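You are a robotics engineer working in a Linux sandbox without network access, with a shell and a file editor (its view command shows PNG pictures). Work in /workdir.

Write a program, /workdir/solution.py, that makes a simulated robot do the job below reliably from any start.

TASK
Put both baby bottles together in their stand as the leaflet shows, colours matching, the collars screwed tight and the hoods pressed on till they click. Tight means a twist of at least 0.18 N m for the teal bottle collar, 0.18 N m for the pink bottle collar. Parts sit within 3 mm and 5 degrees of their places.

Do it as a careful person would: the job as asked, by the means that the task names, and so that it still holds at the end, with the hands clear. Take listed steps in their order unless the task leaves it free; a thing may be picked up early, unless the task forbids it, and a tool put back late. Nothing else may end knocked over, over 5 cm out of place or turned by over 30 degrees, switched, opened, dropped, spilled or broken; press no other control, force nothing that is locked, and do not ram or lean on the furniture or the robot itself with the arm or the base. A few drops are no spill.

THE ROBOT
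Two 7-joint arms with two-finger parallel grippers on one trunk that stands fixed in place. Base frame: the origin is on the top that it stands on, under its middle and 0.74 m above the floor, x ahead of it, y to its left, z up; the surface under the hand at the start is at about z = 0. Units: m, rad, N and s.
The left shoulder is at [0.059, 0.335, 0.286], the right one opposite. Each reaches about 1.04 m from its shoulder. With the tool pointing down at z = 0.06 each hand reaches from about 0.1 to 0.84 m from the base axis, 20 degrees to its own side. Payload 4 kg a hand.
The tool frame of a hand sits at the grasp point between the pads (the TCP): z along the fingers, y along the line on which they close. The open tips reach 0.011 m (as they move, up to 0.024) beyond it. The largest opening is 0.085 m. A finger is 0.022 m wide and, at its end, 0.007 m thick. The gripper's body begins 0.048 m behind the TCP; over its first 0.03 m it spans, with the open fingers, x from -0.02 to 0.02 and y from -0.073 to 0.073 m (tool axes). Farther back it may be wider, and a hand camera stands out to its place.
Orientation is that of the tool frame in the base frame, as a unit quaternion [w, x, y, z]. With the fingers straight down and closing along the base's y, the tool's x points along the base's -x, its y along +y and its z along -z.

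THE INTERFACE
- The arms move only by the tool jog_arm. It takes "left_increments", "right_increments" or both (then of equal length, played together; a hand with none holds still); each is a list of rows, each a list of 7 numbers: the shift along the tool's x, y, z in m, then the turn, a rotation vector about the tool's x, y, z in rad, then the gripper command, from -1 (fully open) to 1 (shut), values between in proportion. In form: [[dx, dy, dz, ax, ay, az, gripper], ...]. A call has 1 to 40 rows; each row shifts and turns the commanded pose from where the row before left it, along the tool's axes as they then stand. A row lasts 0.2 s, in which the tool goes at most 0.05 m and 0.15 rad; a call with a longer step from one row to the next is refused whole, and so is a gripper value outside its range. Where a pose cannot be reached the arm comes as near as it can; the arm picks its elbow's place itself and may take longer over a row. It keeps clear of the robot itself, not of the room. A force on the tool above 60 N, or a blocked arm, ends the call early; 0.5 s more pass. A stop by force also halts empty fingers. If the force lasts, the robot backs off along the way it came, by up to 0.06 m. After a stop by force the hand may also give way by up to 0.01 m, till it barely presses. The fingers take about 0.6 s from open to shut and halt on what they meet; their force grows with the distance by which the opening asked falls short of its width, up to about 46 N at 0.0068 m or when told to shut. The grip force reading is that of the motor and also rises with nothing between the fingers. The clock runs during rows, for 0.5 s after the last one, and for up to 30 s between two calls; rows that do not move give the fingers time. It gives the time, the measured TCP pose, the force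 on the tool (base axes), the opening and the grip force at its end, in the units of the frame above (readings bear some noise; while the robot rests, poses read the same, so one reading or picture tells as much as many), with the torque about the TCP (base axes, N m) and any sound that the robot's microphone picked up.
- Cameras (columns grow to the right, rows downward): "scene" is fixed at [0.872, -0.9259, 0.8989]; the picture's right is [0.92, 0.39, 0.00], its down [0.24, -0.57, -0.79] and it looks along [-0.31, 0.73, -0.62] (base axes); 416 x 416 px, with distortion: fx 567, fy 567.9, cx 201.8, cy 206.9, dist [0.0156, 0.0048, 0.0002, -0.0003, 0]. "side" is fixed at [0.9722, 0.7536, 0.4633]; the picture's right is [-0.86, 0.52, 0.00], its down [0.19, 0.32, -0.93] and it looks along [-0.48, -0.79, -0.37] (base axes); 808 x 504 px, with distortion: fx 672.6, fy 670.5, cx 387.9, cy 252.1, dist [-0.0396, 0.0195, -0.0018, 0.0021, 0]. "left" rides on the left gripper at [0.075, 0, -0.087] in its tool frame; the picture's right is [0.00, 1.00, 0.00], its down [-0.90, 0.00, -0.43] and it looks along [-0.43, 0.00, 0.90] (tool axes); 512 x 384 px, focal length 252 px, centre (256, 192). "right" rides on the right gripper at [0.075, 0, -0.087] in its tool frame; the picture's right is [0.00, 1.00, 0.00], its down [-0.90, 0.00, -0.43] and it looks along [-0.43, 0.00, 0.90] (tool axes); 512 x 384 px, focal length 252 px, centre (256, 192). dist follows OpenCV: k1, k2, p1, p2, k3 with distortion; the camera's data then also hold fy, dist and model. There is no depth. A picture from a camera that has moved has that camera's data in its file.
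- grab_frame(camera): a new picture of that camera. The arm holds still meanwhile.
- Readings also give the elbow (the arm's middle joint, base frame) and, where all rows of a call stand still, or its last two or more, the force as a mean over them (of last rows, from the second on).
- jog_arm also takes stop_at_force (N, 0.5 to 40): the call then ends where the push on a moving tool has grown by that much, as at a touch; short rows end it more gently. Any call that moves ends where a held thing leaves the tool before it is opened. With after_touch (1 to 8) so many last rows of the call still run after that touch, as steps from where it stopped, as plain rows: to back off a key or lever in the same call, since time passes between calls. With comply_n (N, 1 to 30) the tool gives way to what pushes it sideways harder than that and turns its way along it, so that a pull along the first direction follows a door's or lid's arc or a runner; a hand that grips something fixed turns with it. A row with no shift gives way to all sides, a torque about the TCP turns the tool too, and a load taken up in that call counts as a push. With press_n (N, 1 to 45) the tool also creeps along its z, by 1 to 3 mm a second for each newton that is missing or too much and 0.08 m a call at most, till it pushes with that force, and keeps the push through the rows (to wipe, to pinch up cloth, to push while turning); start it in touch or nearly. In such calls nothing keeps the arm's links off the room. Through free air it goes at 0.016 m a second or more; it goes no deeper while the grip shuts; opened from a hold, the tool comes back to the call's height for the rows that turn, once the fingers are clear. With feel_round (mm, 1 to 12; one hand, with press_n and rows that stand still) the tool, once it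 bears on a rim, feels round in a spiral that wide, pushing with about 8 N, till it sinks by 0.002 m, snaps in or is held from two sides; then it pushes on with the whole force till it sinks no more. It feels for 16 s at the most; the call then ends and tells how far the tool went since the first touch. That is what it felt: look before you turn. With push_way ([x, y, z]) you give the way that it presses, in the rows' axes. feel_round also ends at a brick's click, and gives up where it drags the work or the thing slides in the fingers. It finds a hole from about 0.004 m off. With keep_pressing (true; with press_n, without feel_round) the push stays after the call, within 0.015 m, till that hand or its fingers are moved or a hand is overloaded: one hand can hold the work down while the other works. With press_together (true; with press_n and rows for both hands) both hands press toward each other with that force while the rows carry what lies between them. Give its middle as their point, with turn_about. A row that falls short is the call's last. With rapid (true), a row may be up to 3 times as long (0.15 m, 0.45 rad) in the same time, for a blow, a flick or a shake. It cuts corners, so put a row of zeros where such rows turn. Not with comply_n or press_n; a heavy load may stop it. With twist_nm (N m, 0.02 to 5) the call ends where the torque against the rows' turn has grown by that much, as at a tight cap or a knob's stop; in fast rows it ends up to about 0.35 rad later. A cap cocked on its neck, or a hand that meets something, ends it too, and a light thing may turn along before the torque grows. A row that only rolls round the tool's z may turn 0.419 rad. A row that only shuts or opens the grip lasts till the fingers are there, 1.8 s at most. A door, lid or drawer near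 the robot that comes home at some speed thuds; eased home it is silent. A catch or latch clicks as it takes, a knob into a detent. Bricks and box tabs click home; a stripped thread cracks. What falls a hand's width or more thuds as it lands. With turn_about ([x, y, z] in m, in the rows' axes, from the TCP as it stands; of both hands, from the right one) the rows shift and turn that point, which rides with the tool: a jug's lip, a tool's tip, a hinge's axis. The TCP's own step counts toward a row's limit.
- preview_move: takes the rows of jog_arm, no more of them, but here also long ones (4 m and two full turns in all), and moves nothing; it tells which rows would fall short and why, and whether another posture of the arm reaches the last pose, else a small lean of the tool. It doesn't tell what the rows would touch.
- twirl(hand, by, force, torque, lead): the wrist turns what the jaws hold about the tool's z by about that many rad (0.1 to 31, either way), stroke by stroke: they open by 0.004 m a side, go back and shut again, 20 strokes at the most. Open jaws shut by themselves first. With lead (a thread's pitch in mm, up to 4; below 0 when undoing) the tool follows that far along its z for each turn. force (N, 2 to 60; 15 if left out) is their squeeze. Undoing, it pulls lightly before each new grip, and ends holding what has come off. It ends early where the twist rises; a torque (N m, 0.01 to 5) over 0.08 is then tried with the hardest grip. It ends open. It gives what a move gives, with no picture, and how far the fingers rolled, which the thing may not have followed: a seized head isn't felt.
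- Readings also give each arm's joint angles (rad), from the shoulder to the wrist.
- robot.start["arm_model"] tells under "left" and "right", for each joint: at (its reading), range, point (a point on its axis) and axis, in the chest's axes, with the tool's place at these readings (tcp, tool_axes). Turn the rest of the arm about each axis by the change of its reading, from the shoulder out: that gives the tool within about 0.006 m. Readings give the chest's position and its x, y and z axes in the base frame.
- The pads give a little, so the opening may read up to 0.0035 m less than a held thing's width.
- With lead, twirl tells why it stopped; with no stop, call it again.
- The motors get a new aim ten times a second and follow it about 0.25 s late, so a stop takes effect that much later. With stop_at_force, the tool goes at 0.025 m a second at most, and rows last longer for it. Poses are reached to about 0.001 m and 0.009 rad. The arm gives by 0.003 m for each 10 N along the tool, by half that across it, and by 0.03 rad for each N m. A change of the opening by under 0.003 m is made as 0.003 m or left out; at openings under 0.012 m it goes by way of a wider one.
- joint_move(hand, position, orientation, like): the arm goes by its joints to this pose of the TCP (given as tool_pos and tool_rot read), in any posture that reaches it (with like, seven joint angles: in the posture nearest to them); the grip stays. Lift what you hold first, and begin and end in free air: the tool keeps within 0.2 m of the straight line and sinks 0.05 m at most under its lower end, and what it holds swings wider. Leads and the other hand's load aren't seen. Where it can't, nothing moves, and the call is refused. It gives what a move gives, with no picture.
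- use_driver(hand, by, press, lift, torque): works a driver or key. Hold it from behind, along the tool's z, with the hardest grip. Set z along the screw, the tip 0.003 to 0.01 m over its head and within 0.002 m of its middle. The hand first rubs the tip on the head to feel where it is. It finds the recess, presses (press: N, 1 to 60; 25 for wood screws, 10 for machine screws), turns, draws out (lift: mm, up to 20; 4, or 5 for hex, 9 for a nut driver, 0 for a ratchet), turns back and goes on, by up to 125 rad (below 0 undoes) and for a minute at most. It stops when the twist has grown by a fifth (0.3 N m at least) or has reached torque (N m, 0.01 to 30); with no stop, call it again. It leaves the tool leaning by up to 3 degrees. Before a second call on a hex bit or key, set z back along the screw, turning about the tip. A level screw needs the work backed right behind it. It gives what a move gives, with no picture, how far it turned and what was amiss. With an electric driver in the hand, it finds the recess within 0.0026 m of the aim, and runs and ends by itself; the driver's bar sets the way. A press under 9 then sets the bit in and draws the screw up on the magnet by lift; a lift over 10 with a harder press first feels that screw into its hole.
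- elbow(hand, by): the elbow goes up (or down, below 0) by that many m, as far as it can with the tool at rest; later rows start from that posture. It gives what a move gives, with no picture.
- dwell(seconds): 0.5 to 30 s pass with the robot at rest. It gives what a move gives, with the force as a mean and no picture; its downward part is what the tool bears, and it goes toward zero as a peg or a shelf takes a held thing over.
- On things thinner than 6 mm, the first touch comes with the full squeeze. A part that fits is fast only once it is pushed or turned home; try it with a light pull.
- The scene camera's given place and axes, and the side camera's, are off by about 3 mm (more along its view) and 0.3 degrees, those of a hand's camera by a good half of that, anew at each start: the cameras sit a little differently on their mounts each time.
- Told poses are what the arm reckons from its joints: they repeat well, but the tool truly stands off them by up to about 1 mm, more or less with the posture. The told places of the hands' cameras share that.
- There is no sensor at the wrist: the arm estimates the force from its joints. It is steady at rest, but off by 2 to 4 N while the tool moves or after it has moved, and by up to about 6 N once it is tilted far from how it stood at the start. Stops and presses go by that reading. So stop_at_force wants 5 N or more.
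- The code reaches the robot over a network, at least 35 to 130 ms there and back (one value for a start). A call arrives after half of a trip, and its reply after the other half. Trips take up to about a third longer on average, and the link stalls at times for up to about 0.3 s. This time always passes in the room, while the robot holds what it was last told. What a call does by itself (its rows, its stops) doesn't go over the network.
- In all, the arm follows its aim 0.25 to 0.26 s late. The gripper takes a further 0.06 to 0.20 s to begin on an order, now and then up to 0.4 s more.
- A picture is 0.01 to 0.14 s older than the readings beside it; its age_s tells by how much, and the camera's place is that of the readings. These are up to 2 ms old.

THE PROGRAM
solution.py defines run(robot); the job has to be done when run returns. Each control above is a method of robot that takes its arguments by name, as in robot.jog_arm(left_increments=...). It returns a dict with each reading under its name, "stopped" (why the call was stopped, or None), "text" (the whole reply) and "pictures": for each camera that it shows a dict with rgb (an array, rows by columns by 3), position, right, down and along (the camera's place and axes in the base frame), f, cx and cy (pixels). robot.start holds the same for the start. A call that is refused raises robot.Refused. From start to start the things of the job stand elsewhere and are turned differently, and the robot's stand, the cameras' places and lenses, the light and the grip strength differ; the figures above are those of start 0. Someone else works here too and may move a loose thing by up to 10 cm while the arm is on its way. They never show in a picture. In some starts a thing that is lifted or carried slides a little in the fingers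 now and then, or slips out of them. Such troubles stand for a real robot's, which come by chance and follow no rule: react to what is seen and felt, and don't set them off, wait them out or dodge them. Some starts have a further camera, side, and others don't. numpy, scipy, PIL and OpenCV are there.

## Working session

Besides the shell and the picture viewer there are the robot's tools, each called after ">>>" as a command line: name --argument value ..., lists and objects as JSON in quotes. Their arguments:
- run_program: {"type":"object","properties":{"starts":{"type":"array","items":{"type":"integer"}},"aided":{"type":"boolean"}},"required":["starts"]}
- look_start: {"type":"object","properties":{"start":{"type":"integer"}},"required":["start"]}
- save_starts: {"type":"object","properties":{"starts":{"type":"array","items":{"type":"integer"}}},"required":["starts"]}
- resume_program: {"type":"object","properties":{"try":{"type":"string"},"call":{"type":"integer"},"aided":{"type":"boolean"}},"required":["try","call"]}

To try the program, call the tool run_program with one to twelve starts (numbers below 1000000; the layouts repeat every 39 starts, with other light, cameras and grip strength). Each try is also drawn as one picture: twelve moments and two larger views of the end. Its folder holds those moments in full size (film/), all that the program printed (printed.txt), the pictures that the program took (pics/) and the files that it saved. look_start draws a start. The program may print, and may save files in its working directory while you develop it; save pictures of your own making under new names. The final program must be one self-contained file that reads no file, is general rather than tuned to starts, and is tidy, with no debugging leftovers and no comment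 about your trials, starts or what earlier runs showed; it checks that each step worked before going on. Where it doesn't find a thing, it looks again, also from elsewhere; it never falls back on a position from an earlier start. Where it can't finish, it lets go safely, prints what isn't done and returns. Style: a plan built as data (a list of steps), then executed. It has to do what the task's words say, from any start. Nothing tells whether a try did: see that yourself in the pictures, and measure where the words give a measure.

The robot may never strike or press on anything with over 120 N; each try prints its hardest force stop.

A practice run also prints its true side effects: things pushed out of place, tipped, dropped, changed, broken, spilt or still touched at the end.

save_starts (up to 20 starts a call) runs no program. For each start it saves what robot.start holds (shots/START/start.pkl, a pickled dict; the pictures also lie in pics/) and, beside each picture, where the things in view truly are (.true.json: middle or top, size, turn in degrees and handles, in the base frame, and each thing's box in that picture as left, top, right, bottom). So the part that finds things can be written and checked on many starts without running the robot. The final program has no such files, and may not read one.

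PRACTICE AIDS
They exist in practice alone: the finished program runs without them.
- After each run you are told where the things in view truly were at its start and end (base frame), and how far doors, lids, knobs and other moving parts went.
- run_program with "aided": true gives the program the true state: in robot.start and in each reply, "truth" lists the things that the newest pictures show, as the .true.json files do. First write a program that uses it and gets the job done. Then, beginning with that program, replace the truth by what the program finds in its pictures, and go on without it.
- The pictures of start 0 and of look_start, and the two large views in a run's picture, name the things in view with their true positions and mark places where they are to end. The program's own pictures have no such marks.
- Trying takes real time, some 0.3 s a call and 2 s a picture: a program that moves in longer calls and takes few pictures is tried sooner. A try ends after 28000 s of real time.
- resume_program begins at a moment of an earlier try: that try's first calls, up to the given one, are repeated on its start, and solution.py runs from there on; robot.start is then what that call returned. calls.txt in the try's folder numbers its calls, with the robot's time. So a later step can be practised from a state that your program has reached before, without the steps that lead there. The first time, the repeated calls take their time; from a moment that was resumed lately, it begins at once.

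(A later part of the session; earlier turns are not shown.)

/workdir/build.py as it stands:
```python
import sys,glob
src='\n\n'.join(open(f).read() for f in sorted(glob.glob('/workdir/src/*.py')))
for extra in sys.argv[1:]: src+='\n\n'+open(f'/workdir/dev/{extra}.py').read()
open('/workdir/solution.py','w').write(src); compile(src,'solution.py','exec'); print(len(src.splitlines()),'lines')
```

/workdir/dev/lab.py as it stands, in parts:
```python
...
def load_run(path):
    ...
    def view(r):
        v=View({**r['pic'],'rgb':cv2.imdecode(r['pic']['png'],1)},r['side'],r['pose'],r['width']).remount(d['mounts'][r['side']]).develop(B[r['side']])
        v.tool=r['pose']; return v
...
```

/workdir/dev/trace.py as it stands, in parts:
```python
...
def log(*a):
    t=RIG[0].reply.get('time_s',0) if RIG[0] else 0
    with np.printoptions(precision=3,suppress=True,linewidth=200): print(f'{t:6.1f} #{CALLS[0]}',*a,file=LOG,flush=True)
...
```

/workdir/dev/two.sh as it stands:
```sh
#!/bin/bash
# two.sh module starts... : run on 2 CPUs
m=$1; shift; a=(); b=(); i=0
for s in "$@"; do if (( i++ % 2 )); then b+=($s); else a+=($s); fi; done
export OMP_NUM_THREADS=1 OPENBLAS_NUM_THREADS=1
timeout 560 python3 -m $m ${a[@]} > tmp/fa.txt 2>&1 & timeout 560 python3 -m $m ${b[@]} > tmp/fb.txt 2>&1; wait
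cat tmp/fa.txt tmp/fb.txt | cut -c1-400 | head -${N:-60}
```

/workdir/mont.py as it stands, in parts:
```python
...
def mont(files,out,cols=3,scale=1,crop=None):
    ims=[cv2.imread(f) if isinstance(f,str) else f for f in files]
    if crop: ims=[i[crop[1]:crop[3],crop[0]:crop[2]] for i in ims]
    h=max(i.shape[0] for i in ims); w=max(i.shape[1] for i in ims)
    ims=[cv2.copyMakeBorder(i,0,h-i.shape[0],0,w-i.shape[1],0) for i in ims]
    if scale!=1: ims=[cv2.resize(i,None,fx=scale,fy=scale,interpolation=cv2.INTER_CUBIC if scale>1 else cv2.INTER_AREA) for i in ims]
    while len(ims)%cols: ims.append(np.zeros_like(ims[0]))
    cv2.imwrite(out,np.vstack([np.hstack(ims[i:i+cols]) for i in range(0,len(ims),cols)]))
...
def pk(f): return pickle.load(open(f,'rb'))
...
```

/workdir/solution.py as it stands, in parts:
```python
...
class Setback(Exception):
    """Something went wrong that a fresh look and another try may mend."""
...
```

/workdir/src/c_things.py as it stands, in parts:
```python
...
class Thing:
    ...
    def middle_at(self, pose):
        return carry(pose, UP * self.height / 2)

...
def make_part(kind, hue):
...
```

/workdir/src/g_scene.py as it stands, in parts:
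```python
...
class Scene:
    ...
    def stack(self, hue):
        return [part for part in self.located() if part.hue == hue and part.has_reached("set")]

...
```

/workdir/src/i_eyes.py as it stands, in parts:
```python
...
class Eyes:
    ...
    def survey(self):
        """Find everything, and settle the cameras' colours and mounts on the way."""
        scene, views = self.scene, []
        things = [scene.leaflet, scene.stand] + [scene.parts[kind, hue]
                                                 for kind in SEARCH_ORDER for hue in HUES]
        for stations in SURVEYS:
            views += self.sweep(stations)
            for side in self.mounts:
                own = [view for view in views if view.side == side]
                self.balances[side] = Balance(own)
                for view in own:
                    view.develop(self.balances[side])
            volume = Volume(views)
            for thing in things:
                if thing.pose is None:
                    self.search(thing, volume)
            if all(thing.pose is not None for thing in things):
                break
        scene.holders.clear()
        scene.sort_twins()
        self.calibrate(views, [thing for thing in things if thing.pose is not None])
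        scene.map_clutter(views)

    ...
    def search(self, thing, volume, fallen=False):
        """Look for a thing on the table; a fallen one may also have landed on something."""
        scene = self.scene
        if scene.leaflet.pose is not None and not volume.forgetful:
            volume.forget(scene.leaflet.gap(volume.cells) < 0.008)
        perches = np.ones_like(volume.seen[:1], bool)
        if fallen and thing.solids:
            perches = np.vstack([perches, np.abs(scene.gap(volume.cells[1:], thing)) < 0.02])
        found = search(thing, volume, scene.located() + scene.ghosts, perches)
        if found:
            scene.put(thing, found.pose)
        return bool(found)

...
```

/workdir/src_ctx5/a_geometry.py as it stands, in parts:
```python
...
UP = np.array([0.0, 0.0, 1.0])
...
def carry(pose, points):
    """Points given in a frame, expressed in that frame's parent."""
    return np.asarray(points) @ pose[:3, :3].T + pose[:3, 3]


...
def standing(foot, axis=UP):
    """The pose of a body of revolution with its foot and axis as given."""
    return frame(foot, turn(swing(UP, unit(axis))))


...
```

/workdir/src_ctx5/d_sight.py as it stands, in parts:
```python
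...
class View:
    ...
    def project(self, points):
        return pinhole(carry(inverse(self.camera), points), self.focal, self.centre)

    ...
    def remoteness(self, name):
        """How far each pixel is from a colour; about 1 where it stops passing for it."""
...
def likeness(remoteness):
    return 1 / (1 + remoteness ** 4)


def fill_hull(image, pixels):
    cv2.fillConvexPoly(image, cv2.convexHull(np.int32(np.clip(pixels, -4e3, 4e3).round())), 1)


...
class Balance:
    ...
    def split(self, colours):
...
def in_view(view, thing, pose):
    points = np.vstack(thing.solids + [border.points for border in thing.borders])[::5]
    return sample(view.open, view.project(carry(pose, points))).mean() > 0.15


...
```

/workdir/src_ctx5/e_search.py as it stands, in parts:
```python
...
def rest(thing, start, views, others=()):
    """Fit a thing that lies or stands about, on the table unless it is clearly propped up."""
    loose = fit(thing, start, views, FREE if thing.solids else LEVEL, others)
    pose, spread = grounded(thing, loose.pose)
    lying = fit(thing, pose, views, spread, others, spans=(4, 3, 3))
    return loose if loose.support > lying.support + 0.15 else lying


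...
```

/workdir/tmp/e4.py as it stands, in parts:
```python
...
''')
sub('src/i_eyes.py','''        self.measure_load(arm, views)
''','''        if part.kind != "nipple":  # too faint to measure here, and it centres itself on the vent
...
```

```bash
cd /workdir && cat > tmp/e5.py <<'EOF'
from dev.ed import *
sub('src/i_eyes.py','''        scene.holders.clear()
''','''        if scene.leaflet.pose is None or scene.stand.pose is None:
            raise Setback("the leaflet or the stand is nowhere to be seen")
        scene.holders.clear()
''')
sub('src/i_eyes.py','''        scene = self.scene
        spot''','''        spot''') if False else None
EOF
python3 -m tmp.e5 && sed -n 148,170p src/i_eyes.py && python3 build.py trace butter && python3 -m pyflakes solution.py 2>/dev/null | head; dev/two.sh dev.fake 0 9 | sort -n
```

```text
            scene.put(thing, found.pose)
        return bool(found)

    def find(self, arm, thing, spot):
        """Look for a lost thing round the spot where it last was, then all over the table."""
        views = [view for yaw in easy_yaw(arm, spot) + np.array([-0.8, 0.8])
                 for view in self.look_round(arm, spot * [1, 1, 0] + UP * 0.1, yaw)]
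        if thing.solids and self.is_seated(thing, views) or thing.state == "loose":
            return
        volume = Volume(views, spot[:2] - 0.2, spot[:2] + 0.2, 0.17)
        for missing in [thing] + self.review(views):
            self.search(missing, volume, fallen=True)
        for stations in SURVEYS:
            if thing.state == "lost":
                views += self.sweep(stations)
                self.search(thing, Volume(views))
        if thing.state == "lost":
            raise Setback(f"the {thing.name} is nowhere to be seen")

    def review(self, views):
        """Fit anew the loose parts that most of some views show; returns those that have gone."""
        gone = []
        for part in self.scene.located():
2128 lines
0 t385 cpu14 
9 t401 cpu14 pbottle:l sl90 ln2 op20; HANDOVER sl0 hz0.0 ln46/44
```

>>> run_program --starts '[1010,1011,1012,1013]' --aided true

```text
start 1010: the program ran to its end; ended at 1646 s after 983 calls; force stops 0; side effects: none; picture: runs/024_start1010/film.png
truly, at the start (base frame, m): bottle stand middle [0.506, -0.059, 0.015], turned 9.0 degrees; teal baby bottle middle [0.421, -0.189, 0.058], turned 49.0 degrees; bottle vent middle [0.435, -0.32, 0.063], turned 90.0 degrees; bottle nipple middle [0.527, -0.258, 0.03], turned 102.0 degrees; pink baby bottle middle [0.445, 0.121, 0.058], turned 54.0 degrees; bottle vent middle [0.434, 0.259, 0.063], turned 92.0 degrees; bottle nipple middle [0.63, 0.127, 0.03], turned -165.0 degrees; teal bottle collar middle [0.611, -0.291, 0.02], turned -81.0 degrees; teal bottle hood middle [0.659, -0.171, 0.03], turned 102.0 degrees; pink bottle collar middle [0.54, 0.153, 0.02], turned 126.0 degrees; pink bottle hood middle [0.604, 0.275, 0.034], turned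 168.0 degrees; right bottle parts board middle [0.52, 0.211, 0.041], turned 92.0 degrees; left bottle parts board middle [0.52, -0.27, 0.041], turned 90.0 degrees; baby bottle leaflet middle [0.217, -0.04, 0.133], turned 86.0 degrees; small laundry bin middle [0.345, 0.485, 0.038], turned 90.0 degrees; orange t-shirt middle [0.333, 0.492, 0.033], its own corners (two of the hem, then the upper outer ends) [[0.388, 0.523, 0.006], [0.377, 0.457, 0.006], [0.352, 0.408, 0.008], [0.305, 0.516, 0.005]], the middle of its top edge [0.333, 0.43, 0.031], 21% lying open
truly, at the end (base frame, m): bottle stand middle [0.51, -0.059, 0.015], turned 9.0 degrees; teal baby bottle middle [0.457, -0.067, 0.056], turned -1.0 degrees; bottle vent middle [0.456, -0.067, 0.079], turned 77.0 degrees; bottle nipple middle [0.456, -0.067, 0.128], turned -87.0 degrees; pink baby bottle middle [0.565, -0.051, 0.056], turned 81.0 degrees; bottle vent middle [0.565, -0.051, 0.079], turned -176.0 degrees; bottle nipple middle [0.565, -0.05, 0.128], turned -23.0 degrees; teal bottle collar middle [0.457, -0.067, 0.104], turned -89.0 degrees; teal bottle hood middle [0.457, -0.067, 0.133], turned 66.0 degrees; pink bottle collar middle [0.565, -0.051, 0.104], turned 25.0 degrees; pink bottle hood middle [0.609, 0.276, 0.036], turned -145.0 degrees; orange t-shirt middle [0.333, 0.492, 0.033], its own corners (two of the hem, then the upper outer ends) [[0.388, 0.523, 0.006], [0.377, 0.457, 0.006], [0.352, 0.408, 0.008], [0.305, 0.516, 0.005]], the middle of its top edge [0.333, 0.43, 0.031], 21% lying open; small laundry bin middle [0.345, 0.485, 0.038], turned 90.0 degrees; left bottle parts board middle [0.52, -0.27, 0.041], turned 90.0 degrees; right bottle parts board middle [0.524, 0.207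, 0.041], turned 92.0 degrees
setback: the pink bottle slipped out of the fingers
setback: the pink bottle has slid in the fingers
setback: the pink bottle has slid in the fingers
setback: the teal bottle slipped out of the fingers
setback: the pink vent slipped out of the fingers
setback: the teal vent slipped out of the fingers
setback: the pink nipple slipped out of the fingers
setback: the teal nipple slipped out of the fingers
setback: the pink collar slipped out of the fingers
setback: the teal collar slipped out of the fingers
setback: the teal collar slipped out of the fingers
setback: the pink hood slipped out of the fingers
setback: the pink hood isn't where it was
setback: there is no way to set the pink hood down
setback: the pink hood doesn't go in
setback: the pink hood doesn't go in
setback: the pink hood isn't where it was
setback: the fingers met no pink hood
setback: the pink hood isn't where it was
setback: the pink hood doesn't go in
setback: the pink hood doesn't go in
setback: the teal hood slipped out of the fingers
setback: the teal hood isn't where it was
setback: the teal hood isn't where it was
setback: the teal hood isn't where it was
setback: the teal hood isn't where it was
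setback: the teal hood isn't where it was
setback: the fingers met something beside the teal hood
not done: set in the pink hood; check the pink hood; press on the pink hood

start 1011: the program ran to its end; ended at 1422 s after 950 calls; force stops 0; side effects: none; picture: runs/024_start1011/film.png
truly, at the start (base frame, m): bottle stand middle [0.538, -0.037, 0.015], turned 114.0 degrees; teal baby bottle middle [0.508, -0.224, 0.058], turned -83.0 degrees; bottle vent middle [0.435, -0.32, 0.063], turned 90.0 degrees; bottle nipple middle [0.402, -0.262, 0.03], turned -166.0 degrees; pink baby bottle middle [0.416, 0.127, 0.058], turned 139.0 degrees; bottle vent middle [0.43, 0.253, 0.063], turned 98.0 degrees; bottle nipple middle [0.524, 0.313, 0.03], turned 22.0 degrees; teal bottle collar middle [0.603, -0.224, 0.02], turned -88.0 degrees; teal bottle hood middle [0.652, -0.355, 0.031], turned 89.0 degrees; pink bottle collar middle [0.516, 0.23, 0.02], turned -167.0 degrees; pink bottle hood middle [0.639, 0.241, 0.034], turned -164.0 degrees; right bottle parts board middle [0.521, 0.215, 0.041], turned 98.0 degrees; left bottle parts board middle [0.52, -0.27, 0.041], turned 90.0 degrees; baby bottle leaflet middle [0.209, -0.026, 0.133], turned 87.0 degrees; small laundry bin middle [0.345, 0.485, 0.038], turned 90.0 degrees; orange t-shirt middle [0.333, 0.492, 0.033], its own corners (two of the hem, then the upper outer ends) [[0.388, 0.523, 0.006], [0.377, 0.457, 0.006], [0.352, 0.408, 0.008], [0.305, 0.516, 0.005]], the middle of its top edge [0.333, 0.43, 0.031], 21% lying open
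truly, at the end (base frame, m): bottle stand middle [0.539, -0.038, 0.015], turned 113.0 degrees; teal baby bottle middle [0.56, -0.088, 0.056], turned -157.0 degrees; bottle vent middle [0.559, -0.089, 0.08], turned 104.0 degrees; bottle nipple middle [0.402, -0.263, 0.03], turned -166.0 degrees; pink baby bottle middle [0.517, 0.012, 0.056], turned -132.0 degrees; bottle vent middle [0.517, 0.012, 0.079], turned -41.0 degrees; bottle nipple middle [0.517, 0.012, 0.128], turned -51.0 degrees; teal bottle collar middle [0.604, -0.224, 0.02], turned -89.0 degrees; teal bottle hood middle [0.652, -0.355, 0.031], turned 89.0 degrees; pink bottle collar middle [0.517, 0.012, 0.104], turned -114.0 degrees; pink bottle hood middle [0.517, 0.012, 0.133], turned 155.0 degrees; orange t-shirt middle [0.333, 0.492, 0.033], its own corners (two of the hem, then the upper outer ends) [[0.388, 0.523, 0.006], [0.377, 0.457, 0.006], [0.352, 0.408, 0.008], [0.305, 0.516, 0.005]], the middle of its top edge [0.333, 0.43, 0.031], 21% lying open; small laundry bin middle [0.345, 0.485, 0.038], turned 90.0 degrees; left bottle parts board middle [0.52, -0.271, 0.041], turned 90.0 degrees; right bottle parts board middle [0.521, 0.216, 0.041], turned 98.0 degrees
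setback: the pink bottle slipped out of the fingers
setback: the teal bottle slipped out of the fingers
setback: the pink vent slipped out of the fingers
setback: the teal vent slipped out of the fingers
setback: the pink nipple slipped out of the fingers
setback: stopped in row 5 (left hand): the arm was blocked (hand on something outside); the commanded pose is now the measured one
setback: the teal nipple is nowhere to be seen
setback: the teal nipple is nowhere to be seen
setback: the teal nipple is nowhere to be seen
setback: the teal nipple is nowhere to be seen
setback: the teal nipple is nowhere to be seen
setback: the teal nipple is nowhere to be seen
setback: the teal nipple is nowhere to be seen
setback: the teal nipple is nowhere to be seen
setback: the teal nipple is nowhere to be seen
setback: the teal nipple is nowhere to be seen
setback: the pink collar slipped out of the fingers
setback: the pink hood slipped out of the fingers
not done: set in the teal nipple; check the teal nipple; set in the teal collar; check the teal collar; screw tight the teal collar; set in the teal hood; check the teal hood; press on the teal hood

start 1012: the program ran to its end; ended at 1596 s after 990 calls; force stops 0; side effects: pink hood on the floor; picture: runs/024_start1012/film.png
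truly, at the start (base frame, m): bottle stand middle [0.531, -0.114, 0.015], turned -83.0 degrees; teal baby bottle middle [0.395, -0.315, 0.058], turned 156.0 degrees; bottle vent middle [0.435, -0.42, 0.063], turned 90.0 degrees; bottle nipple middle [0.655, -0.476, 0.026], turned 21.0 degrees; pink baby bottle middle [0.492, 0.079, 0.058], turned 178.0 degrees; bottle vent middle [0.452, 0.176, 0.063], turned 89.0 degrees; bottle nipple middle [0.55, 0.237, 0.027], turned -141.0 degrees; teal bottle collar middle [0.53, -0.325, 0.02], turned 90.0 degrees; teal bottle hood middle [0.615, -0.317, 0.034], turned 138.0 degrees; pink bottle collar middle [0.623, 0.151, 0.02], turned 89.0 degrees; pink bottle hood middle [0.664, 0.228, 0.03], turned -101.0 degrees; right bottle parts board middle [0.536, 0.124, 0.041], turned 89.0 degrees; left bottle parts board middle [0.52, -0.37, 0.041], turned 90.0 degrees; baby bottle leaflet middle [0.224, -0.054, 0.133], turned 93.0 degrees; small laundry bin middle [0.345, 0.385, 0.038], turned 90.0 degrees; orange t-shirt middle [0.333, 0.392, 0.033], its own corners (two of the hem, then the upper outer ends) [[0.388, 0.423, 0.006], [0.377, 0.357, 0.006], [0.352, 0.308, 0.008], [0.305, 0.416, 0.005]], the middle of its top edge [0.333, 0.33, 0.031], 21% lying open
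truly, at the end (base frame, m): bottle stand middle [0.534, -0.113, 0.015], turned -83.0 degrees; teal baby bottle middle [0.527, -0.058, 0.056], turned -1.0 degrees; bottle vent middle [0.527, -0.059, 0.08], turned 32.0 degrees; bottle nipple middle [0.326, 0.028, 0.012], turned -173.0 degrees; pink baby bottle middle [0.541, -0.168, 0.056], turned 17.0 degrees; bottle vent middle [0.541, -0.168, 0.079], turned 100.0 degrees; bottle nipple middle [0.541, -0.168, 0.128], turned -105.0 degrees; teal bottle collar middle [0.53, -0.325, 0.02], turned 90.0 degrees; teal bottle hood middle [0.615, -0.317, 0.034], turned 138.0 degrees; pink bottle collar middle [0.541, -0.168, 0.104], turned 22.0 degrees; pink bottle hood middle [0.248, -1.42, -0.715], turned -20.0 degrees; orange t-shirt middle [0.333, 0.392, 0.033], its own corners (two of the hem, then the upper outer ends) [[0.388, 0.423, 0.006], [0.377, 0.357, 0.006], [0.352, 0.308, 0.008], [0.305, 0.416, 0.005]], the middle of its top edge [0.333, 0.33, 0.031], 21% lying open; small laundry bin middle [0.345, 0.385, 0.038], turned 90.0 degrees; left bottle parts board middle [0.52, -0.37, 0.041], turned 90.0 degrees
setback: the pink bottle slipped out of the fingers
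setback: the teal bottle slipped out of the fingers
setback: the pink vent slipped out of the fingers
setback: the teal vent slipped out of the fingers
setback: the pink nipple slipped out of the fingers
setback: the teal nipple slipped out of the fingers
setback: the teal nipple slipped out of the fingers
setback: the teal nipple isn't where it was
setback: there is no way to take the teal nipple
setback: there is no way to take the teal nipple
setback: there is no way to take the teal nipple
setback: there is no way to take the teal nipple
setback: there is no way to take the teal nipple
setback: there is no way to take the teal nipple
setback: there is no way to take the teal nipple
setback: the pink collar slipped out of the fingers
setback: the pink collar doesn't go in
setback: the pink collar doesn't go in
setback: the pink collar doesn't go in
setback: the pink collar doesn't go in
setback: the pink collar slipped out of the fingers
setback: the pink hood slipped out of the fingers
setback: the pink hood isn't where it was
setback: the fingers met no pink hood
setback: the pink hood doesn't go in
setback: the pink hood doesn't go in
setback: the pink hood isn't where it was
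setback: the pink hood is nowhere to be seen
setback: the pink hood is nowhere to be seen
setback: the pink hood is nowhere to be seen
setback: the pink hood is nowhere to be seen
not done: set in the teal nipple; check the teal nipple; set in the teal collar; check the teal collar; screw tight the teal collar; set in the pink hood; check the pink hood; press on the pink hood; set in the teal hood; check the teal hood; press on the teal hood

start 1013: the program ran to its end; ended at 491 s after 325 calls; force stops 0; side effects: none; picture: runs/024_start1013/film.png
truly, at the start (base frame, m): bottle stand middle [0.499, -0.101, 0.015], turned -51.0 degrees; teal baby bottle middle [0.411, -0.274, 0.058], turned 118.0 degrees; bottle vent middle [0.426, -0.414, 0.063], turned 92.0 degrees; bottle nipple middle [0.542, -0.393, 0.03], turned 100.0 degrees; pink baby bottle middle [0.442, 0.055, 0.058], turned -70.0 degrees; bottle vent middle [0.435, 0.18, 0.063], turned 90.0 degrees; bottle nipple middle [0.506, 0.152, 0.03], turned -9.0 degrees; teal bottle collar middle [0.588, -0.262, 0.02], turned -153.0 degrees; teal bottle hood middle [0.654, -0.465, 0.03], turned -166.0 degrees; pink bottle collar middle [0.547, 0.074, 0.02], turned -77.0 degrees; pink bottle hood middle [0.582, 0.223, 0.034], turned 38.0 degrees; left bottle parts board middle [0.509, -0.362, 0.041], turned 92.0 degrees; baby bottle leaflet middle [0.218, -0.018, 0.133], turned 91.0 degrees; right bottle parts board middle [0.52, 0.13, 0.041], turned 90.0 degrees; orange t-shirt middle [0.333, 0.392, 0.033], its own corners (two of the hem, then the upper outer ends) [[0.388, 0.423, 0.006], [0.377, 0.357, 0.006], [0.352, 0.308, 0.008], [0.305, 0.416, 0.005]], the middle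 of its top edge [0.333, 0.33, 0.031], 21% lying open; small laundry bin middle [0.345, 0.385, 0.038], turned 90.0 degrees
truly, at the end (base frame, m): bottle stand middle [0.499, -0.101, 0.015], turned -51.0 degrees; teal baby bottle middle [0.463, -0.059, 0.056], turned -3.0 degrees; bottle vent middle [0.415, -0.121, 0.014], turned 73.0 degrees; bottle nipple middle [0.542, -0.393, 0.03], turned 100.0 degrees; pink baby bottle middle [0.533, -0.144, 0.056], turned 139.0 degrees; bottle vent middle [0.533, -0.144, 0.08], turned 79.0 degrees; bottle nipple middle [0.561, -0.066, 0.012], turned -97.0 degrees; teal bottle collar middle [0.588, -0.262, 0.02], turned -153.0 degrees; teal bottle hood middle [0.654, -0.465, 0.03], turned -166.0 degrees; pink bottle collar middle [0.555, 0.08, 0.02], turned -81.0 degrees; pink bottle hood middle [0.582, 0.223, 0.034], turned 38.0 degrees; orange t-shirt middle [0.333, 0.392, 0.033], its own corners (two of the hem, then the upper outer ends) [[0.388, 0.423, 0.006], [0.377, 0.357, 0.006], [0.352, 0.308, 0.008], [0.305, 0.416, 0.005]], the middle of its top edge [0.333, 0.33, 0.031], 21% lying open; small laundry bin middle [0.345, 0.385, 0.038], turned 90.0 degrees; left bottle parts board middle [0.509, -0.362, 0.041], turned 92.0 degrees
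setback: the pink bottle slipped out of the fingers
setback: the teal bottle slipped out of the fingers
setback: the pink vent slipped out of the fingers
setback: the teal vent slipped out of the fingers
setback: there is no way to take the teal vent
setback: there is no way to take the teal vent
setback: there is no way to take the teal vent
setback: there is no way to take the teal vent
setback: there is no way to take the teal vent
setback: there is no way to take the teal vent
setback: there is no way to take the teal vent
setback: there is no way to take the teal vent
setback: there is no way to take the teal vent
setback: the pink nipple slipped out of the fingers
setback: there is no way to take the pink nipple
setback: there is no way to take the pink nipple
setback: there is no way to take the pink nipple
setback: there is no way to take the pink nipple
setback: there is no way to take the pink nipple
setback: there is no way to take the pink nipple
setback: there is no way to take the pink nipple
setback: there is no way to take the pink nipple
setback: there is no way to take the pink nipple
not done: set in the teal vent; check the teal vent; set in the pink nipple; check the pink nipple; set in the teal nipple; check the teal nipple; set in the pink collar; check the pink collar; screw tight the pink collar; set in the teal collar; check the teal collar; screw tight the teal collar; set in the pink hood; check the pink hood; press on the pink hood; set in the teal hood; check the teal hood; press on the teal hood
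```

```bash
cd /workdir && cat > dev/ev.sh <<'EOF'
#!/bin/bash
# ev.sh RUN [pattern]: the eventful lines of a log
grep -E "${2:-DROP|SETBACK|found|HANDOVER|ASIDE|SLID|gone|feel round|STOP|Error}" runs/$1/log.txt | cut -c1-${W:-150} | sed -e 's/ | [0-9. ]*\[(.*//' -e 's/  */ /g' | uniq -f2 -c | sed 's/^ *1 / /'
EOF
chmod +x dev/ev.sh; dev/ev.sh 024_start1010 | grep -v slipped
```

```text
  35.0 #26 DROP pink bottle row 3 of 6 [0.546 0.074 0.164]
  51.3 #40 found loose [0.585 0.125 0.036] err -0.8 -0.2 1.7 tilt 88/89
  67.6 #50 HANDOVER left
  80.8 #54 in hand 2 err -0.0 0.2 1.1 tilt 46/46 unmoved 0.41 best 0.62 of 45 err -0.0 0.2 1.1 tilt 46/46 w 0.0516 gf 38.9 SLID [0. 0.2 0.9] 2 deg
  80.8 #54 SETBACK the pink bottle has slid in the fingers
  85.7 #58 ASIDE left
  119.0 #73 HANDOVER left
  132.2 #77 in hand 2 err -0.2 -0.2 0.7 tilt 48/48 unmoved 0.33 best 0.65 of 45 err -0.2 -0.2 0.7 tilt 48/48 w 0.0504 gf 38.7 SLID [ 0.6 -0.2 -0.3] 4
  132.2 #77 SETBACK the pink bottle has slid in the fingers
  143.8 #82 HANDOVER left
  208.9 #117 DROP teal bottle row 3 of 5 [ 0.458 -0.105 0.154]
  227.0 #131 found loose [ 0.481 -0.213 0.036] err 0.7 0.4 0.6 tilt 88/89
  242.7 #141 HANDOVER right
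  311.0 #176 DROP pink vent row 5 of 7 [0.555 0.092 0.16 ]
  328.0 #190 found loose [ 0.703 -0.061 0.01 ] err -0.4 0.9 0.6 tilt 67/67
  398.2 #225 DROP teal vent row 1 of 5 [ 0.444 -0.286 0.157]
  417.2 #239 found loose [ 0.463 -0.132 0.029] err 0.5 -1.5 0.5 tilt 109/109
  432.1 #249 HANDOVER right
  506.0 #284 DROP pink nipple row 2 of 8 [0.605 0.092 0.161]
  522.2 #298 found loose [0.608 0.088 0.021] err -0.0 -0.3 0.1 tilt 0/0
  575.9 #333 DROP teal nipple row 2 of 4 [ 0.489 -0.204 0.169]
  593.2 #347 found loose [ 0.491 -0.204 0.03 ] err -0.0 -1.4 0.0 tilt 0/0
  661.9 #384 DROP pink collar row 1 of 6 [0.548 0.138 0.141]
  678.6 #398 found loose [0.543 0.155 0.019] err -1.0 0.3 -0.5 tilt 0/0
  820.0 #478 DROP teal collar row 4 of 9 [ 0.528 -0.19 0.187]
  837.3 #492 found loose [ 0.528 -0.19 0.019] err 0.8 -1.0 -0.8 tilt 0/0
  852.2 #503 STOP stopped in row 5 (right hand): the held thing left the tool; the commanded pose is now the measured one
  866.9 #515 found loose [ 0.47 -0.162 0.016] err 0.3 -1.7 -0.8 tilt 16/15
  925.4 #539 feel round: foot z 98.3 [ 2.7 -2. 0.5]
 1030.4 #599 DROP pink hood row 2 of 10 [0.598 0.2 0.166]
 1046.7 #613 found loose [0.594 0.048 0.034] err -0.0 1.7 6.1 tilt 25/110
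 1054.7 #619 SETBACK the pink hood isn't where it was
 1071.0 #632 found loose [0.597 0.041 0.044] err 2.6 -4.8 16.0 tilt 28/110
 1098.5 #646 in hand 2 err 0.4 -6.6 7.9 tilt 32/159 unmoved 0.24 best 0.52 of 36 err 0.4 -6.6 7.9 tilt 32/159 w 0.05 gf 17.8 SLID [-4.9 0.5 -3.6] 32
 1106.8 #647 SETBACK there is no way to set the pink hood down
 1110.6 #651 HANDOVER left
 1163.5 #673 SETBACK the pink hood doesn't go in
 1173.4 #681 in hand 2 err -2.2 -1.8 9.9 tilt 5/179 unmoved 0.44 best 0.59 of 36 err -2.2 -1.8 9.9 tilt 5/179 w 0.05 gf 14.5 SLID [-1.1 0. 3.3] 5 
 1184.5 #687 SETBACK the pink hood doesn't go in
 1188.5 #691 ASIDE right
 1205.0 #700 SETBACK the pink hood isn't where it was
 1218.3 #712 found loose [0.592 0.125 0.043] err 4.9 -5.2 7.3 tilt 27/88
 1233.0 #722 SETBACK the fingers met no pink hood
 1244.0 #731 SETBACK the pink hood isn't where it was
 1278.9 #759 found loose [0.581 0.119 0.037] err -0.8 0.8 0.2 tilt 12/110
 1333.0 #781 feel round: foot z 146.9 [ 2.4 -1.6 2.5]
 1334.2 #782 SETBACK the pink hood doesn't go in
 1373.2 #797 feel round: foot z 147.1 [ 2.4 -2.1 3.2]
 1375.0 #798 SETBACK the pink hood doesn't go in
 1378.8 #802 ASIDE left
 1408.2 #819 DROP teal hood row 7 of 9 [ 0.462 -0.104 0.197]
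 1427.5 #833 found loose [ 0.492 -0.251 0.043] err 0.8 -9.1 5.6 tilt 25/90
 1432.4 #837 SETBACK the teal hood isn't where it was
 1449.7 #850 found loose [ 0.491 -0.245 0.035] err 0.3 -2.7 -1.5 tilt 27/90
 1454.1 #854 SETBACK the teal hood isn't where it was
 1469.3 #867 found loose [ 0.492 -0.245 0.036] err 0.6 -2.9 -0.9 tilt 33/90
 1473.9 #871 SETBACK the teal hood isn't where it was
 1489.5 #884 found loose [ 0.492 -0.245 0.036] err 0.5 -2.8 -0.9 tilt 32/90
 1494.2 #888 SETBACK the teal hood isn't where it was
 1509.6 #901 found loose [ 0.491 -0.245 0.036] err 0.5 -2.8 -0.9 tilt 32/90
 1517.4 #907 SETBACK the teal hood isn't where it was
 1533.0 #920 found loose [ 0.491 -0.245 0.036] err 0.5 -2.8 -0.7 tilt 33/90
 1546.0 #929 SETBACK the fingers met something beside the teal hood
 1567.5 #944 HANDOVER right
```

```bash
cd /workdir && for r in 024_start1011 024_start1012 024_start1013; do echo == $r; W=130 dev/ev.sh $r | grep -v slipped; done
```

```text
== 024_start1011
  54.2 #41 DROP pink bottle row 0 of 2 [0.414 0.089 0.15 ]
  69.4 #55 found loose [0.36 0.129 0.026] err -0.5 -0.2 0.3 tilt 89/90
  86.5 #65 HANDOVER left
  166.5 #100 DROP teal bottle row 1 of 2 [ 0.579 -0.197 0.164]
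  183.2 #114 found loose [ 0.508 -0.154 0.029] err -1.0 -0.7 0.1 tilt 98/98
  200.8 #124 HANDOVER right
  278.0 #160 DROP pink vent row 4 of 5 [0.496 0.121 0.161]
  295.3 #174 found loose [0.498 0.129 0.017] err -0.1 0.4 -0.9 tilt 84/85
  311.1 #184 HANDOVER left
  377.3 #219 DROP teal vent row 2 of 6 [ 0.492 -0.271 0.158]
  394.3 #233 found loose [ 0.543 -0.229 0.022] err -1.2 -1.9 -0.5 tilt 76/77
  409.9 #243 HANDOVER right
  482.3 #279 DROP pink nipple row 7 of 9 [0.509 0.05 0.166]
  500.0 #293 found loose [0.412 0.028 0.02 ] err 7.5 -1.6 8.3 tilt 150/111
  507.2 #300 STOP stopped in row 5 (left hand): the arm was blocked (hand on something outside); the commanded pose is now the m
  509.2 #300 SETBACK stopped in row 5 (left hand): the arm was blocked (hand on something outside); the commanded pose is now the m
  532.0 #319 HANDOVER left
     10  634.4 #383 SETBACK the teal nipple is nowhere to be seen
 1164.6 #789 DROP pink collar row 2 of 5 [0.506 0.175 0.164]
 1181.5 #803 found loose [0.513 0.2 0.019] err -0.0 0.3 -0.5 tilt 0/0
 1345.2 #899 DROP pink hood row 2 of 6 [0.582 0.194 0.171]
 1363.2 #913 found loose [0.594 0.179 0.034] err -0.6 0.0 0.1 tilt 0/0
== 024_start1012
  33.9 #26 DROP pink bottle row 6 of 7 [ 0.455 -0.168 0.164]
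  54.3 #41 found loose [ 0.345 -0.081 0.026] err 2.0 0.9 0.8 tilt 90/91
  73.0 #51 HANDOVER right
  109.2 #67 in hand 2 err 0.9 -0.4 -0.9 tilt 2/2 unmoved 0.21 best 0.64 of 45 err 0.9 -0.4 -0.9 tilt 2/2 w 0.052 gf 37.7 SLID [1.
  144.3 #88 DROP teal bottle row 5 of 8 [ 0.415 -0.105 0.164]
  161.4 #102 found loose [ 0.458 -0.189 0.026] err 1.2 2.8 1.4 tilt 89/91
  223.7 #137 DROP pink vent row 15 of 27 [0.541 0.008 0.159]
  247.8 #152 found loose [0.589 0.004 0.018] err 1.4 0.9 -1.3 tilt 69/69
  312.7 #189 DROP teal vent row 3 of 10 [ 0.432 -0.286 0.157]
  330.4 #203 found loose [ 0.415 -0.275 0.017] err 1.3 0.5 -1.1 tilt 83/85
  344.7 #213 HANDOVER right
  416.7 #250 DROP pink nipple row 10 of 14 [ 0.592 -0.033 0.153]
  440.5 #265 found loose [ 0.635 -0.079 0.012] err 2.0 1.7 0.3 tilt 111/111
  459.6 #279 HANDOVER right
  541.0 #324 DROP teal nipple row 2 of 4 [0.515 0.045 0.158]
  561.5 #339 found loose [0.469 0.032 0.022] err 0.9 -0.6 1.1 tilt 111/111
  579.9 #355 HANDOVER left
  601.9 #364 STOP stopped in row 1 (right hand): the held thing left the tool; the commanded pose is now the measured one
  622.4 #379 found loose [0.334 0.011 0.03 ] err 8.5 -16.8 17.6 tilt 158/112
  634.3 #385 SETBACK the teal nipple isn't where it was
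  650.0 #398 found loose [0.327 0.027 0.013] err 0.7 -1.0 1.1 tilt 111/112
      7  650.0 #398 SETBACK there is no way to take the teal nipple
  713.9 #441 DROP pink collar row 0 of 2 [ 0.443 -0.154 0.205]
  734.8 #457 found loose [ 0.461 -0.161 0.027] err 1.7 0.9 15.8 tilt 17/180
  760.7 #475 in hand 2 err 1.9 0.8 4.0 tilt 3/174 unmoved 0.22 best 0.55 of 18 err 1.9 0.8 4.0 tilt 3/174 w 0.0548 gf 38.0 SLID [
  789.9 #481 feel round: foot z 113.6 [-0.4 -0.3 4.6]
  791.0 #482 SETBACK the pink collar doesn't go in
  794.7 #486 ASIDE right
  847.9 #511 in hand 2 err 1.6 -3.0 6.6 tilt 31/177 unmoved 0.25 best 0.62 of 18 err 1.6 -3.0 6.6 tilt 31/177 w 0.0552 gf 37.7 SL
  859.2 #517 STOP stopped in row 10 (left hand): it sank and bears again, or is held from two sides; the commanded pose is now t
  863.0 #517 feel round: foot z 123.1 [-1.1 0.4 1.2]
  864.0 #518 SETBACK the pink collar doesn't go in
  881.2 #530 in hand 2 err 1.1 -1.1 9.3 tilt 21/164 unmoved 0.30 best 0.53 of 18 err 1.1 -1.1 9.3 tilt 21/164 w 0.0552 gf 38.0 SL
  897.3 #536 STOP stopped in row 10 (left hand): it sank and bears again, or is held from two sides; the commanded pose is now t
  907.0 #536 feel round: foot z 145.0 [-1.4 1.9 -0.2]
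  907.9 #537 SETBACK the pink collar doesn't go in
  951.4 #556 feel round: foot z 147.9 [-2.3 0.1 3.2]
  952.4 #557 SETBACK the pink collar doesn't go in
  956.0 #561 ASIDE left
  987.3 #583 in hand 2 err -0.2 -0.1 5.8 tilt 36/150 unmoved 0.10 best 0.56 of 18 err -0.2 -0.1 5.8 tilt 36/150 w 0.0548 gf 37.6 
 1000.3 #588 STOP stopped in row 3 (left hand): the held thing left the tool; the commanded pose is now the measured one
 1020.1 #603 found loose [ 0.546 -0.166 0.128] err 2.6 1.3 0.7 tilt 176/159
 1036.4 #617 HANDOVER right
 1077.0 #632 in hand 2 err 1.4 -1.2 -1.9 tilt 3/6 unmoved 0.23 best 0.50 of 18 err 1.4 -1.2 -1.9 tilt 3/6 w 0.0552 gf 38.2 SLID [
 1207.8 #699 DROP pink hood row 1 of 12 [0.643 0.192 0.149]
 1240.8 #728 found loose [0.64 0.362 0.037] err -0.8 1.7 9.4 tilt 7/90
 1259.9 #735 SETBACK the pink hood isn't where it was
 1273.7 #748 found loose [0.639 0.361 0.036] err -1.6 1.4 8.2 tilt 5/90
 1295.4 #758 SETBACK the fingers met no pink hood
      2 1345.7 #783 SETBACK the pink hood doesn't go in
 1370.8 #801 ASIDE left
 1390.7 #811 SETBACK the pink hood isn't where it was
      4 1434.9 #854 SETBACK the pink hood is nowhere to be seen
== 024_start1013
  48.8 #28 DROP pink bottle row 0 of 5 [0.441 0.054 0.164]
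  63.6 #42 found loose [0.519 0.034 0.035] err -1.3 -0.6 1.3 tilt 90/91
  78.6 #52 HANDOVER left
  142.9 #87 DROP teal bottle row 3 of 6 [ 0.451 -0.132 0.159]
  159.9 #101 found loose [ 0.392 -0.194 0.027] err 0.1 -2.2 0.7 tilt 89/90
  175.0 #111 HANDOVER right
  244.4 #146 DROP pink vent row 2 of 8 [0.478 0.113 0.157]
  261.3 #160 found loose [0.461 0.09 0.022] err -0.6 -0.4 -0.9 tilt 76/77
  279.0 #170 HANDOVER left
  347.4 #206 DROP teal vent row 5 of 7 [ 0.441 -0.21 0.16 ]
  363.8 #220 found loose [ 0.415 -0.123 0.014] err 0.0 -2.1 -0.1 tilt 76/77
      9  363.8 #220 SETBACK there is no way to take the teal vent
  421.0 #268 DROP pink nipple row 7 of 9 [ 0.551 -0.114 0.166]
  441.9 #283 found loose [ 0.565 -0.069 0.017] err 3.9 -2.6 5.0 tilt 131/112
      9  448.2 #287 SETBACK there is no way to take the pink nipple
```

```bash
cd /workdir && cat > tmp/n1.py <<'EOF'
from dev.lab import *
run=sys.argv[1]; R,view=load_run(run)
print([ (r['call'],r['side'][0]) for r in R[:22]])
V=[view(r) for r in R[:10]]
t=make_part('nipple','teal'); t.pose=standing([float(x) for x in sys.argv[2:5]]); t.state='loose'
f=rest(t,t.pose,V); print(f.support,f.points,t.middle_at(f.pose)); t.pose=f.pose
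ims=[]
for v in V:
    if in_view(v,t,t.pose):
        c=np.int32(v.project(t.middle)); h=32
        if min(c)<h or c[0]>512-h or c[1]>384-h: continue
        sl=np.s_[c[1]-h:c[1]+h,c[0]-h:c[0]+h]
        a=v.rgb[sl][:,:,::-1]; b=np.uint8(np.clip(128+v.maps['tint'][sl]*2500,0,255)); l=np.uint8(255*likeness(v.remoteness('honey'))[sl])
        ims+= [cv2.resize(x if x.ndim==3 else cv2.cvtColor(x,cv2.COLOR_GRAY2BGR),(220,220),interpolation=cv2.INTER_NEAREST) for x in (a,b,l)]
        p=np.int32(v.project(carry(t.pose,[0,0,.015]))); print(v.side,[round(float(np.median(v.maps[k][p[1]-3:p[1]+4,p[0]-3:p[0]+4])),3) for k in('tint','cool','light')],[round(float(np.median(v.maps[k][sl])),3) for k in('tint','cool','light')])
mont(ims,'tmp/m.png',6)
EOF
python3 -m tmp.n1 024_start1011 .402 -.262 .009; head -3 runs/024_start1011/log.txt | cut -c1-250
```

```text
[(2, 'l'), (3, 'r'), (5, 'l'), (6, 'r'), (8, 'l'), (9, 'r'), (11, 'l'), (12, 'r'), (14, 'l'), (15, 'r'), (17, 'l'), (18, 'r'), (20, 'l'), (21, 'r'), (23, 'l'), (24, 'r'), (26, 'l'), (27, 'r'), (29, 'l'), (30, 'r'), (33, 'l'), (35, 'l')]
0.35140617041655914 40.76311576832086 [ 0.398 -0.266  0.03 ]
right [-0.028, -0.142, 1.008] [-0.006, -0.168, 0.807]
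right [-0.031, -0.142, 1.061] [-0.002, -0.151, 0.993]
right [-0.038, -0.207, 0.731] [-0.003, -0.153, 0.924]
right [-0.023, -0.139, 1.008] [-0.005, -0.167, 0.85]
  30.8 #30 survey {'left': array([ 0.3,  0.4,  0.7, -0.6,  0.8, -2.6]), 'right': array([ 0.2, -0.2, -4.4, -0.1,  1.5, -0.1])} ['teal nipple']
  30.8 #30 SET_IN pink bottle loose
  40.6 #31   grasp op 20 left yaw 103 lean 0 rows 5 slant 0
```

View /workdir/tmp/m.png

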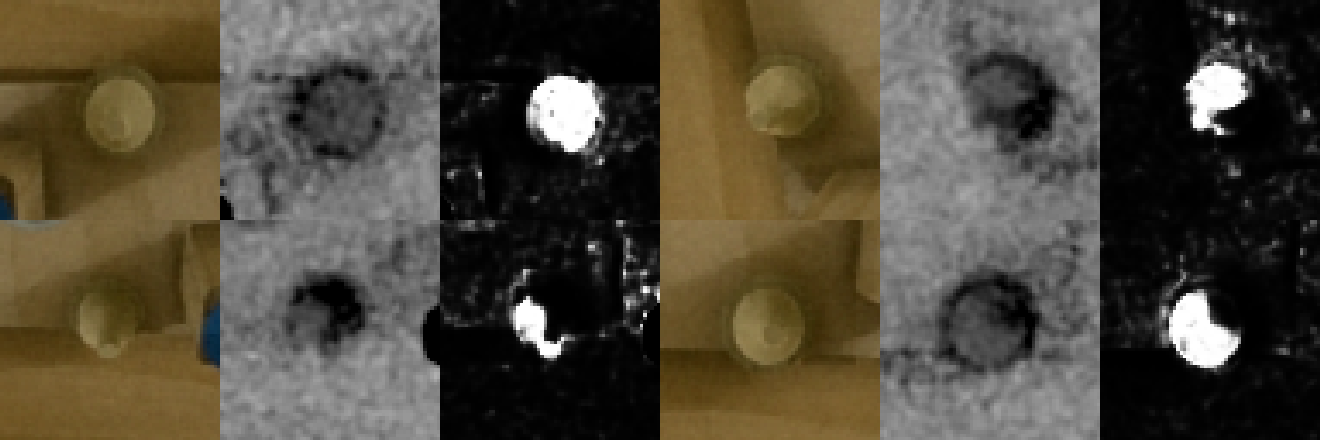

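```bash
cd /workdir && cat tmp/v11.py tmp/s1.py | head -60; python3 -c "
import pickle
d=pickle.load(open('runs/024_start1012/views.pkl','rb'))
for r in d['views']:
    if r['call'] in(398,728):
        for t in r['truth']:
            if 'nipple' in t['name'] or 'hood' in t['name']: print(t)
"; ls runs/*/views.pkl | wc -l; du -sh runs
```

```text
from dev.lab import *
import sys,pickle
R={}; out={}
for s in (map(int,sys.argv[1:]) if sys.argv[1:] else range(39)):
    t0=time.time(); V,T=survey(s); vol=Volume(V)
    th=[make_leaflet(),make_stand()]+[make_part(k,h) for k in('collar','hood','bottle','vent','nipple') for h in('pink','teal')]
    found=[]; sup={}
    for t in th:
        f=search(t,vol,[x for x in found if x.solids])
        if f is None: print(s,t.name,'not found'); continue
        t.pose=f.pose; found.append(t)
        if t.kind=='leaflet': vol.forget(t.gap(vol.cells)<0.008)
    parts=[x for x in found if x.solids]
    for _ in range(2):
        for side in('left','right'):
            W=[v for v in V if v.side==side]; use=[t for t in found if t.kind!='leaflet']
            m=mount_error(W,use,[grounded(t,t.pose)[1] for t in use])
            for v in W: v.remount(m)
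        for t in found: f=rest(t,t.pose,V,parts); t.pose=f.pose; sup[t.name]=f.support
    for t in found:
        e,x=match(T,t,t.pose); dt=np.degrees(angle_between(t.pose[:3,2],UP))-x['tilt']
        R.setdefault(t.kind,[]).append(np.r_[e,dt,sup[t.name]])
        if np.abs(e).max()>(8 if t.kind=='leaflet' else 5) or abs(dt)>9 or sup[t.name]<.45: print(s,t.name,'e',e.round(1),'tilt',round(np.degrees(angle_between(t.pose[:3,2],UP))),x['tilt'],'sup %.2f'%sup[t.name])
    out[s]=dict(poses={t.name:t.pose for t in found},mounts={v.side:v.mount for v in V})
for k,x in R.items():
    x=np.array(x); print(f'{k:8s} med',np.median(x,0).round(2),'p90',np.percentile(np.abs(x[:,:4]),90,axis=0).round(1),'minsup %.2f'%x[:,4].min())
print(time.time()-t0)
if not sys.argv[1:]: pickle.dump(out,open('data/found.pkl','wb'))
from dev.lab import *
for run in sys.argv[1:]:
    d=pk(f'runs/{run}/views.pkl'); last=None; out=[]
    for r in d['views']:
        if not r['load']: last=None; continue
        k,h,seat=r['load'][:3]; t=make_part(k,h)
        if last!=(k,h,r['side']): seat0=seat; last=(k,h,r['side']); out.append(f'\n{run} #{r["call"]} {h} {k} {r["side"][0]}:'); prev=None
        pose=r['pose']@seat0; e,x=match(r['truth'],t,pose)
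        e=-r['pose'][:3,:3].T@e; dt=x['tilt']-np.degrees(angle_between(pose[:3,2],UP))
        v=np.r_[e,dt]
        if prev is None or np.abs(v-prev).max()>1.2: out.append(f' [#{r["call"]} {e[0]:.1f} {e[1]:.1f} {e[2]:.1f} t{dt:.0f}]'); prev=v
    print(''.join(out))
{'name': 'bottle nipple', 'centre': [0.326, 0.028, 0.012], 'size': [0.041, 0.041, 0.042], 'yaw': -173.0, 'tilt': 112, 'foot_top_z': [-0.022, 0.046]}
{'name': 'bottle nipple', 'centre': [0.539, -0.167, 0.128], 'size': [0.041, 0.041, 0.042], 'yaw': 97.0, 'tilt': 0, 'foot_top_z': [0.107, 0.149]}
{'name': 'teal bottle hood', 'centre': [0.615, -0.317, 0.034], 'size': [0.055, 0.055, 0.05], 'yaw': 138.0, 'tilt': 0, 'foot_top_z': [0.009, 0.059]}
{'name': 'pink bottle hood', 'centre': [0.664, 0.228, 0.03], 'size': [0.055, 0.055, 0.05], 'yaw': -101.0, 'tilt': 12, 'foot_top_z': [-0.002, 0.062]}
{'name': 'bottle nipple', 'centre': [0.326, 0.028, 0.012], 'size': [0.041, 0.041, 0.042], 'yaw': -173.0, 'tilt': 112, 'foot_top_z': [-0.022, 0.046]}
{'name': 'bottle nipple', 'centre': [0.541, -0.168, 0.128], 'size': [0.041, 0.041, 0.042], 'yaw': -105.0, 'tilt': 0, 'foot_top_z': [0.107, 0.149]}
{'name': 'teal bottle hood', 'centre': [0.615, -0.317, 0.034], 'size': [0.055, 0.055, 0.05], 'yaw': 138.0, 'tilt': 0, 'foot_top_z': [0.009, 0.059]}
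{'name': 'pink bottle hood', 'centre': [0.641, 0.36, 0.028], 'size': [0.055, 0.055, 0.05], 'yaw': -170.0, 'tilt': 90, 'foot_top_z': [-0.006, 0.062]}
25
2.7G	runs
```

```bash
cd /workdir && cat >> dev/lab.py <<'EOF'
def all_surveys():
    out={s:None for s in range(39)}
    for p in sorted(glob.glob('/workdir/runs/*/views.pkl')):
        run=p.split('/')[-2]; s=int(run.split('start')[1])
        if s>=39 and s not in out: out[s]=run
    return out
_survey=survey
def survey(s):
    if s<39: return _survey(s)
    f=f'/workdir/data/survey_{s}.pkl'
    if not os.path.exists(f):
        R=pk(f'/workdir/runs/{all_surveys()[s]}/views.pkl')['views'][:10]
        pickle.dump(dict(views=[dict(pic={**r['pic'],'rgb':cv2.imdecode(r['pic']['png'],1)},side=r['side'],pose=r['pose'],width=r['width'],truth=r['truth']) for r in R]),open(f,'wb'))
    return _survey(s)
import pickle
EOF
cat > tmp/c1.py <<'EOF'
from dev.lab import *
D={'dome':[],'flange':[],'wood':[]}
for s in all_surveys():
    V,T=survey(s)
    for x in T:
        if 'nipple' not in x['name'] or x['tilt']>1: continue
        t=make_part('nipple','teal'); t.pose=standing(np.array(x['centre'])-UP*.021)
        for v in V:
            c=v.project(t.middle)
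            if not(30<c[0]<480 and 30<c[1]<354) or np.linalg.norm(v.camera[:3,3]-t.middle)>.48: continue
            def m(sol):
                im=np.zeros(v.open.shape,np.uint8)
                for q in sol: fill_hull(im,v.project(carry(t.pose,q)))
                return im
            k=np.ones((3,3),np.uint8); dome=m(t.solids[1:]); fl=m(t.solids[:1])
            if (v.open[fl>0]<1).any(): continue
            ms={'dome':cv2.erode(dome,k,iterations=2),'flange':cv2.erode(fl,k)*(1-cv2.dilate(dome,k)),'wood':cv2.dilate(fl|dome,k,iterations=9)*(1-cv2.dilate(fl|dome,k,iterations=4))}
            if abs(np.median(v.maps['tint'][ms['dome']>0])+.03)>.04 or np.median(v.maps['cool'][ms['dome']>0])>0: continue
            for n,q in ms.items(): D[n].append(np.stack([v.maps[z][q>0] for z in('tint','cool','light')]+[np.full(int(q.sum()),s)],1))
D={k:np.vstack(v) for k,v in D.items()}; pickle.dump(D,open('tmp/nip.pkl','wb'))
ims=[]
for ax,(lo,hi) in ((1,(-.35,.05)),(2,(0,1.8))):
  for k,d in D.items():
    H=np.histogram2d(d[:,ax],d[:,0],bins=100,range=[(lo,hi),(-.1,.05)])[0]; im=cv2.resize(cv2.applyColorMap(np.uint8(255*(H/H.max())**.4),cv2.COLORMAP_INFERNO),(400,400),interpolation=0)
    for x in np.arange(-.1,.05,.02): cv2.line(im,(int((x+.1)/.15*400),0),(int((x+.1)/.15*400),400),(90,90,90)); cv2.putText(im,'%.2f'%x,(int((x+.1)/.15*400),395),0,.4,(255,255,255))
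    for y in np.linspace(lo,hi,9 if ax==1 else 10): cv2.putText(im,'%.2f'%y,(0,int((y-lo)/(hi-lo)*400)),0,.4,(255,255,255))
    cv2.putText(im,k,(300,20),0,.6,(255,255,255)); ims.append(im)
mont(ims,'tmp/m.png',3)
EOF
python3 -m tmp.c1
```

```text
(no output)
```

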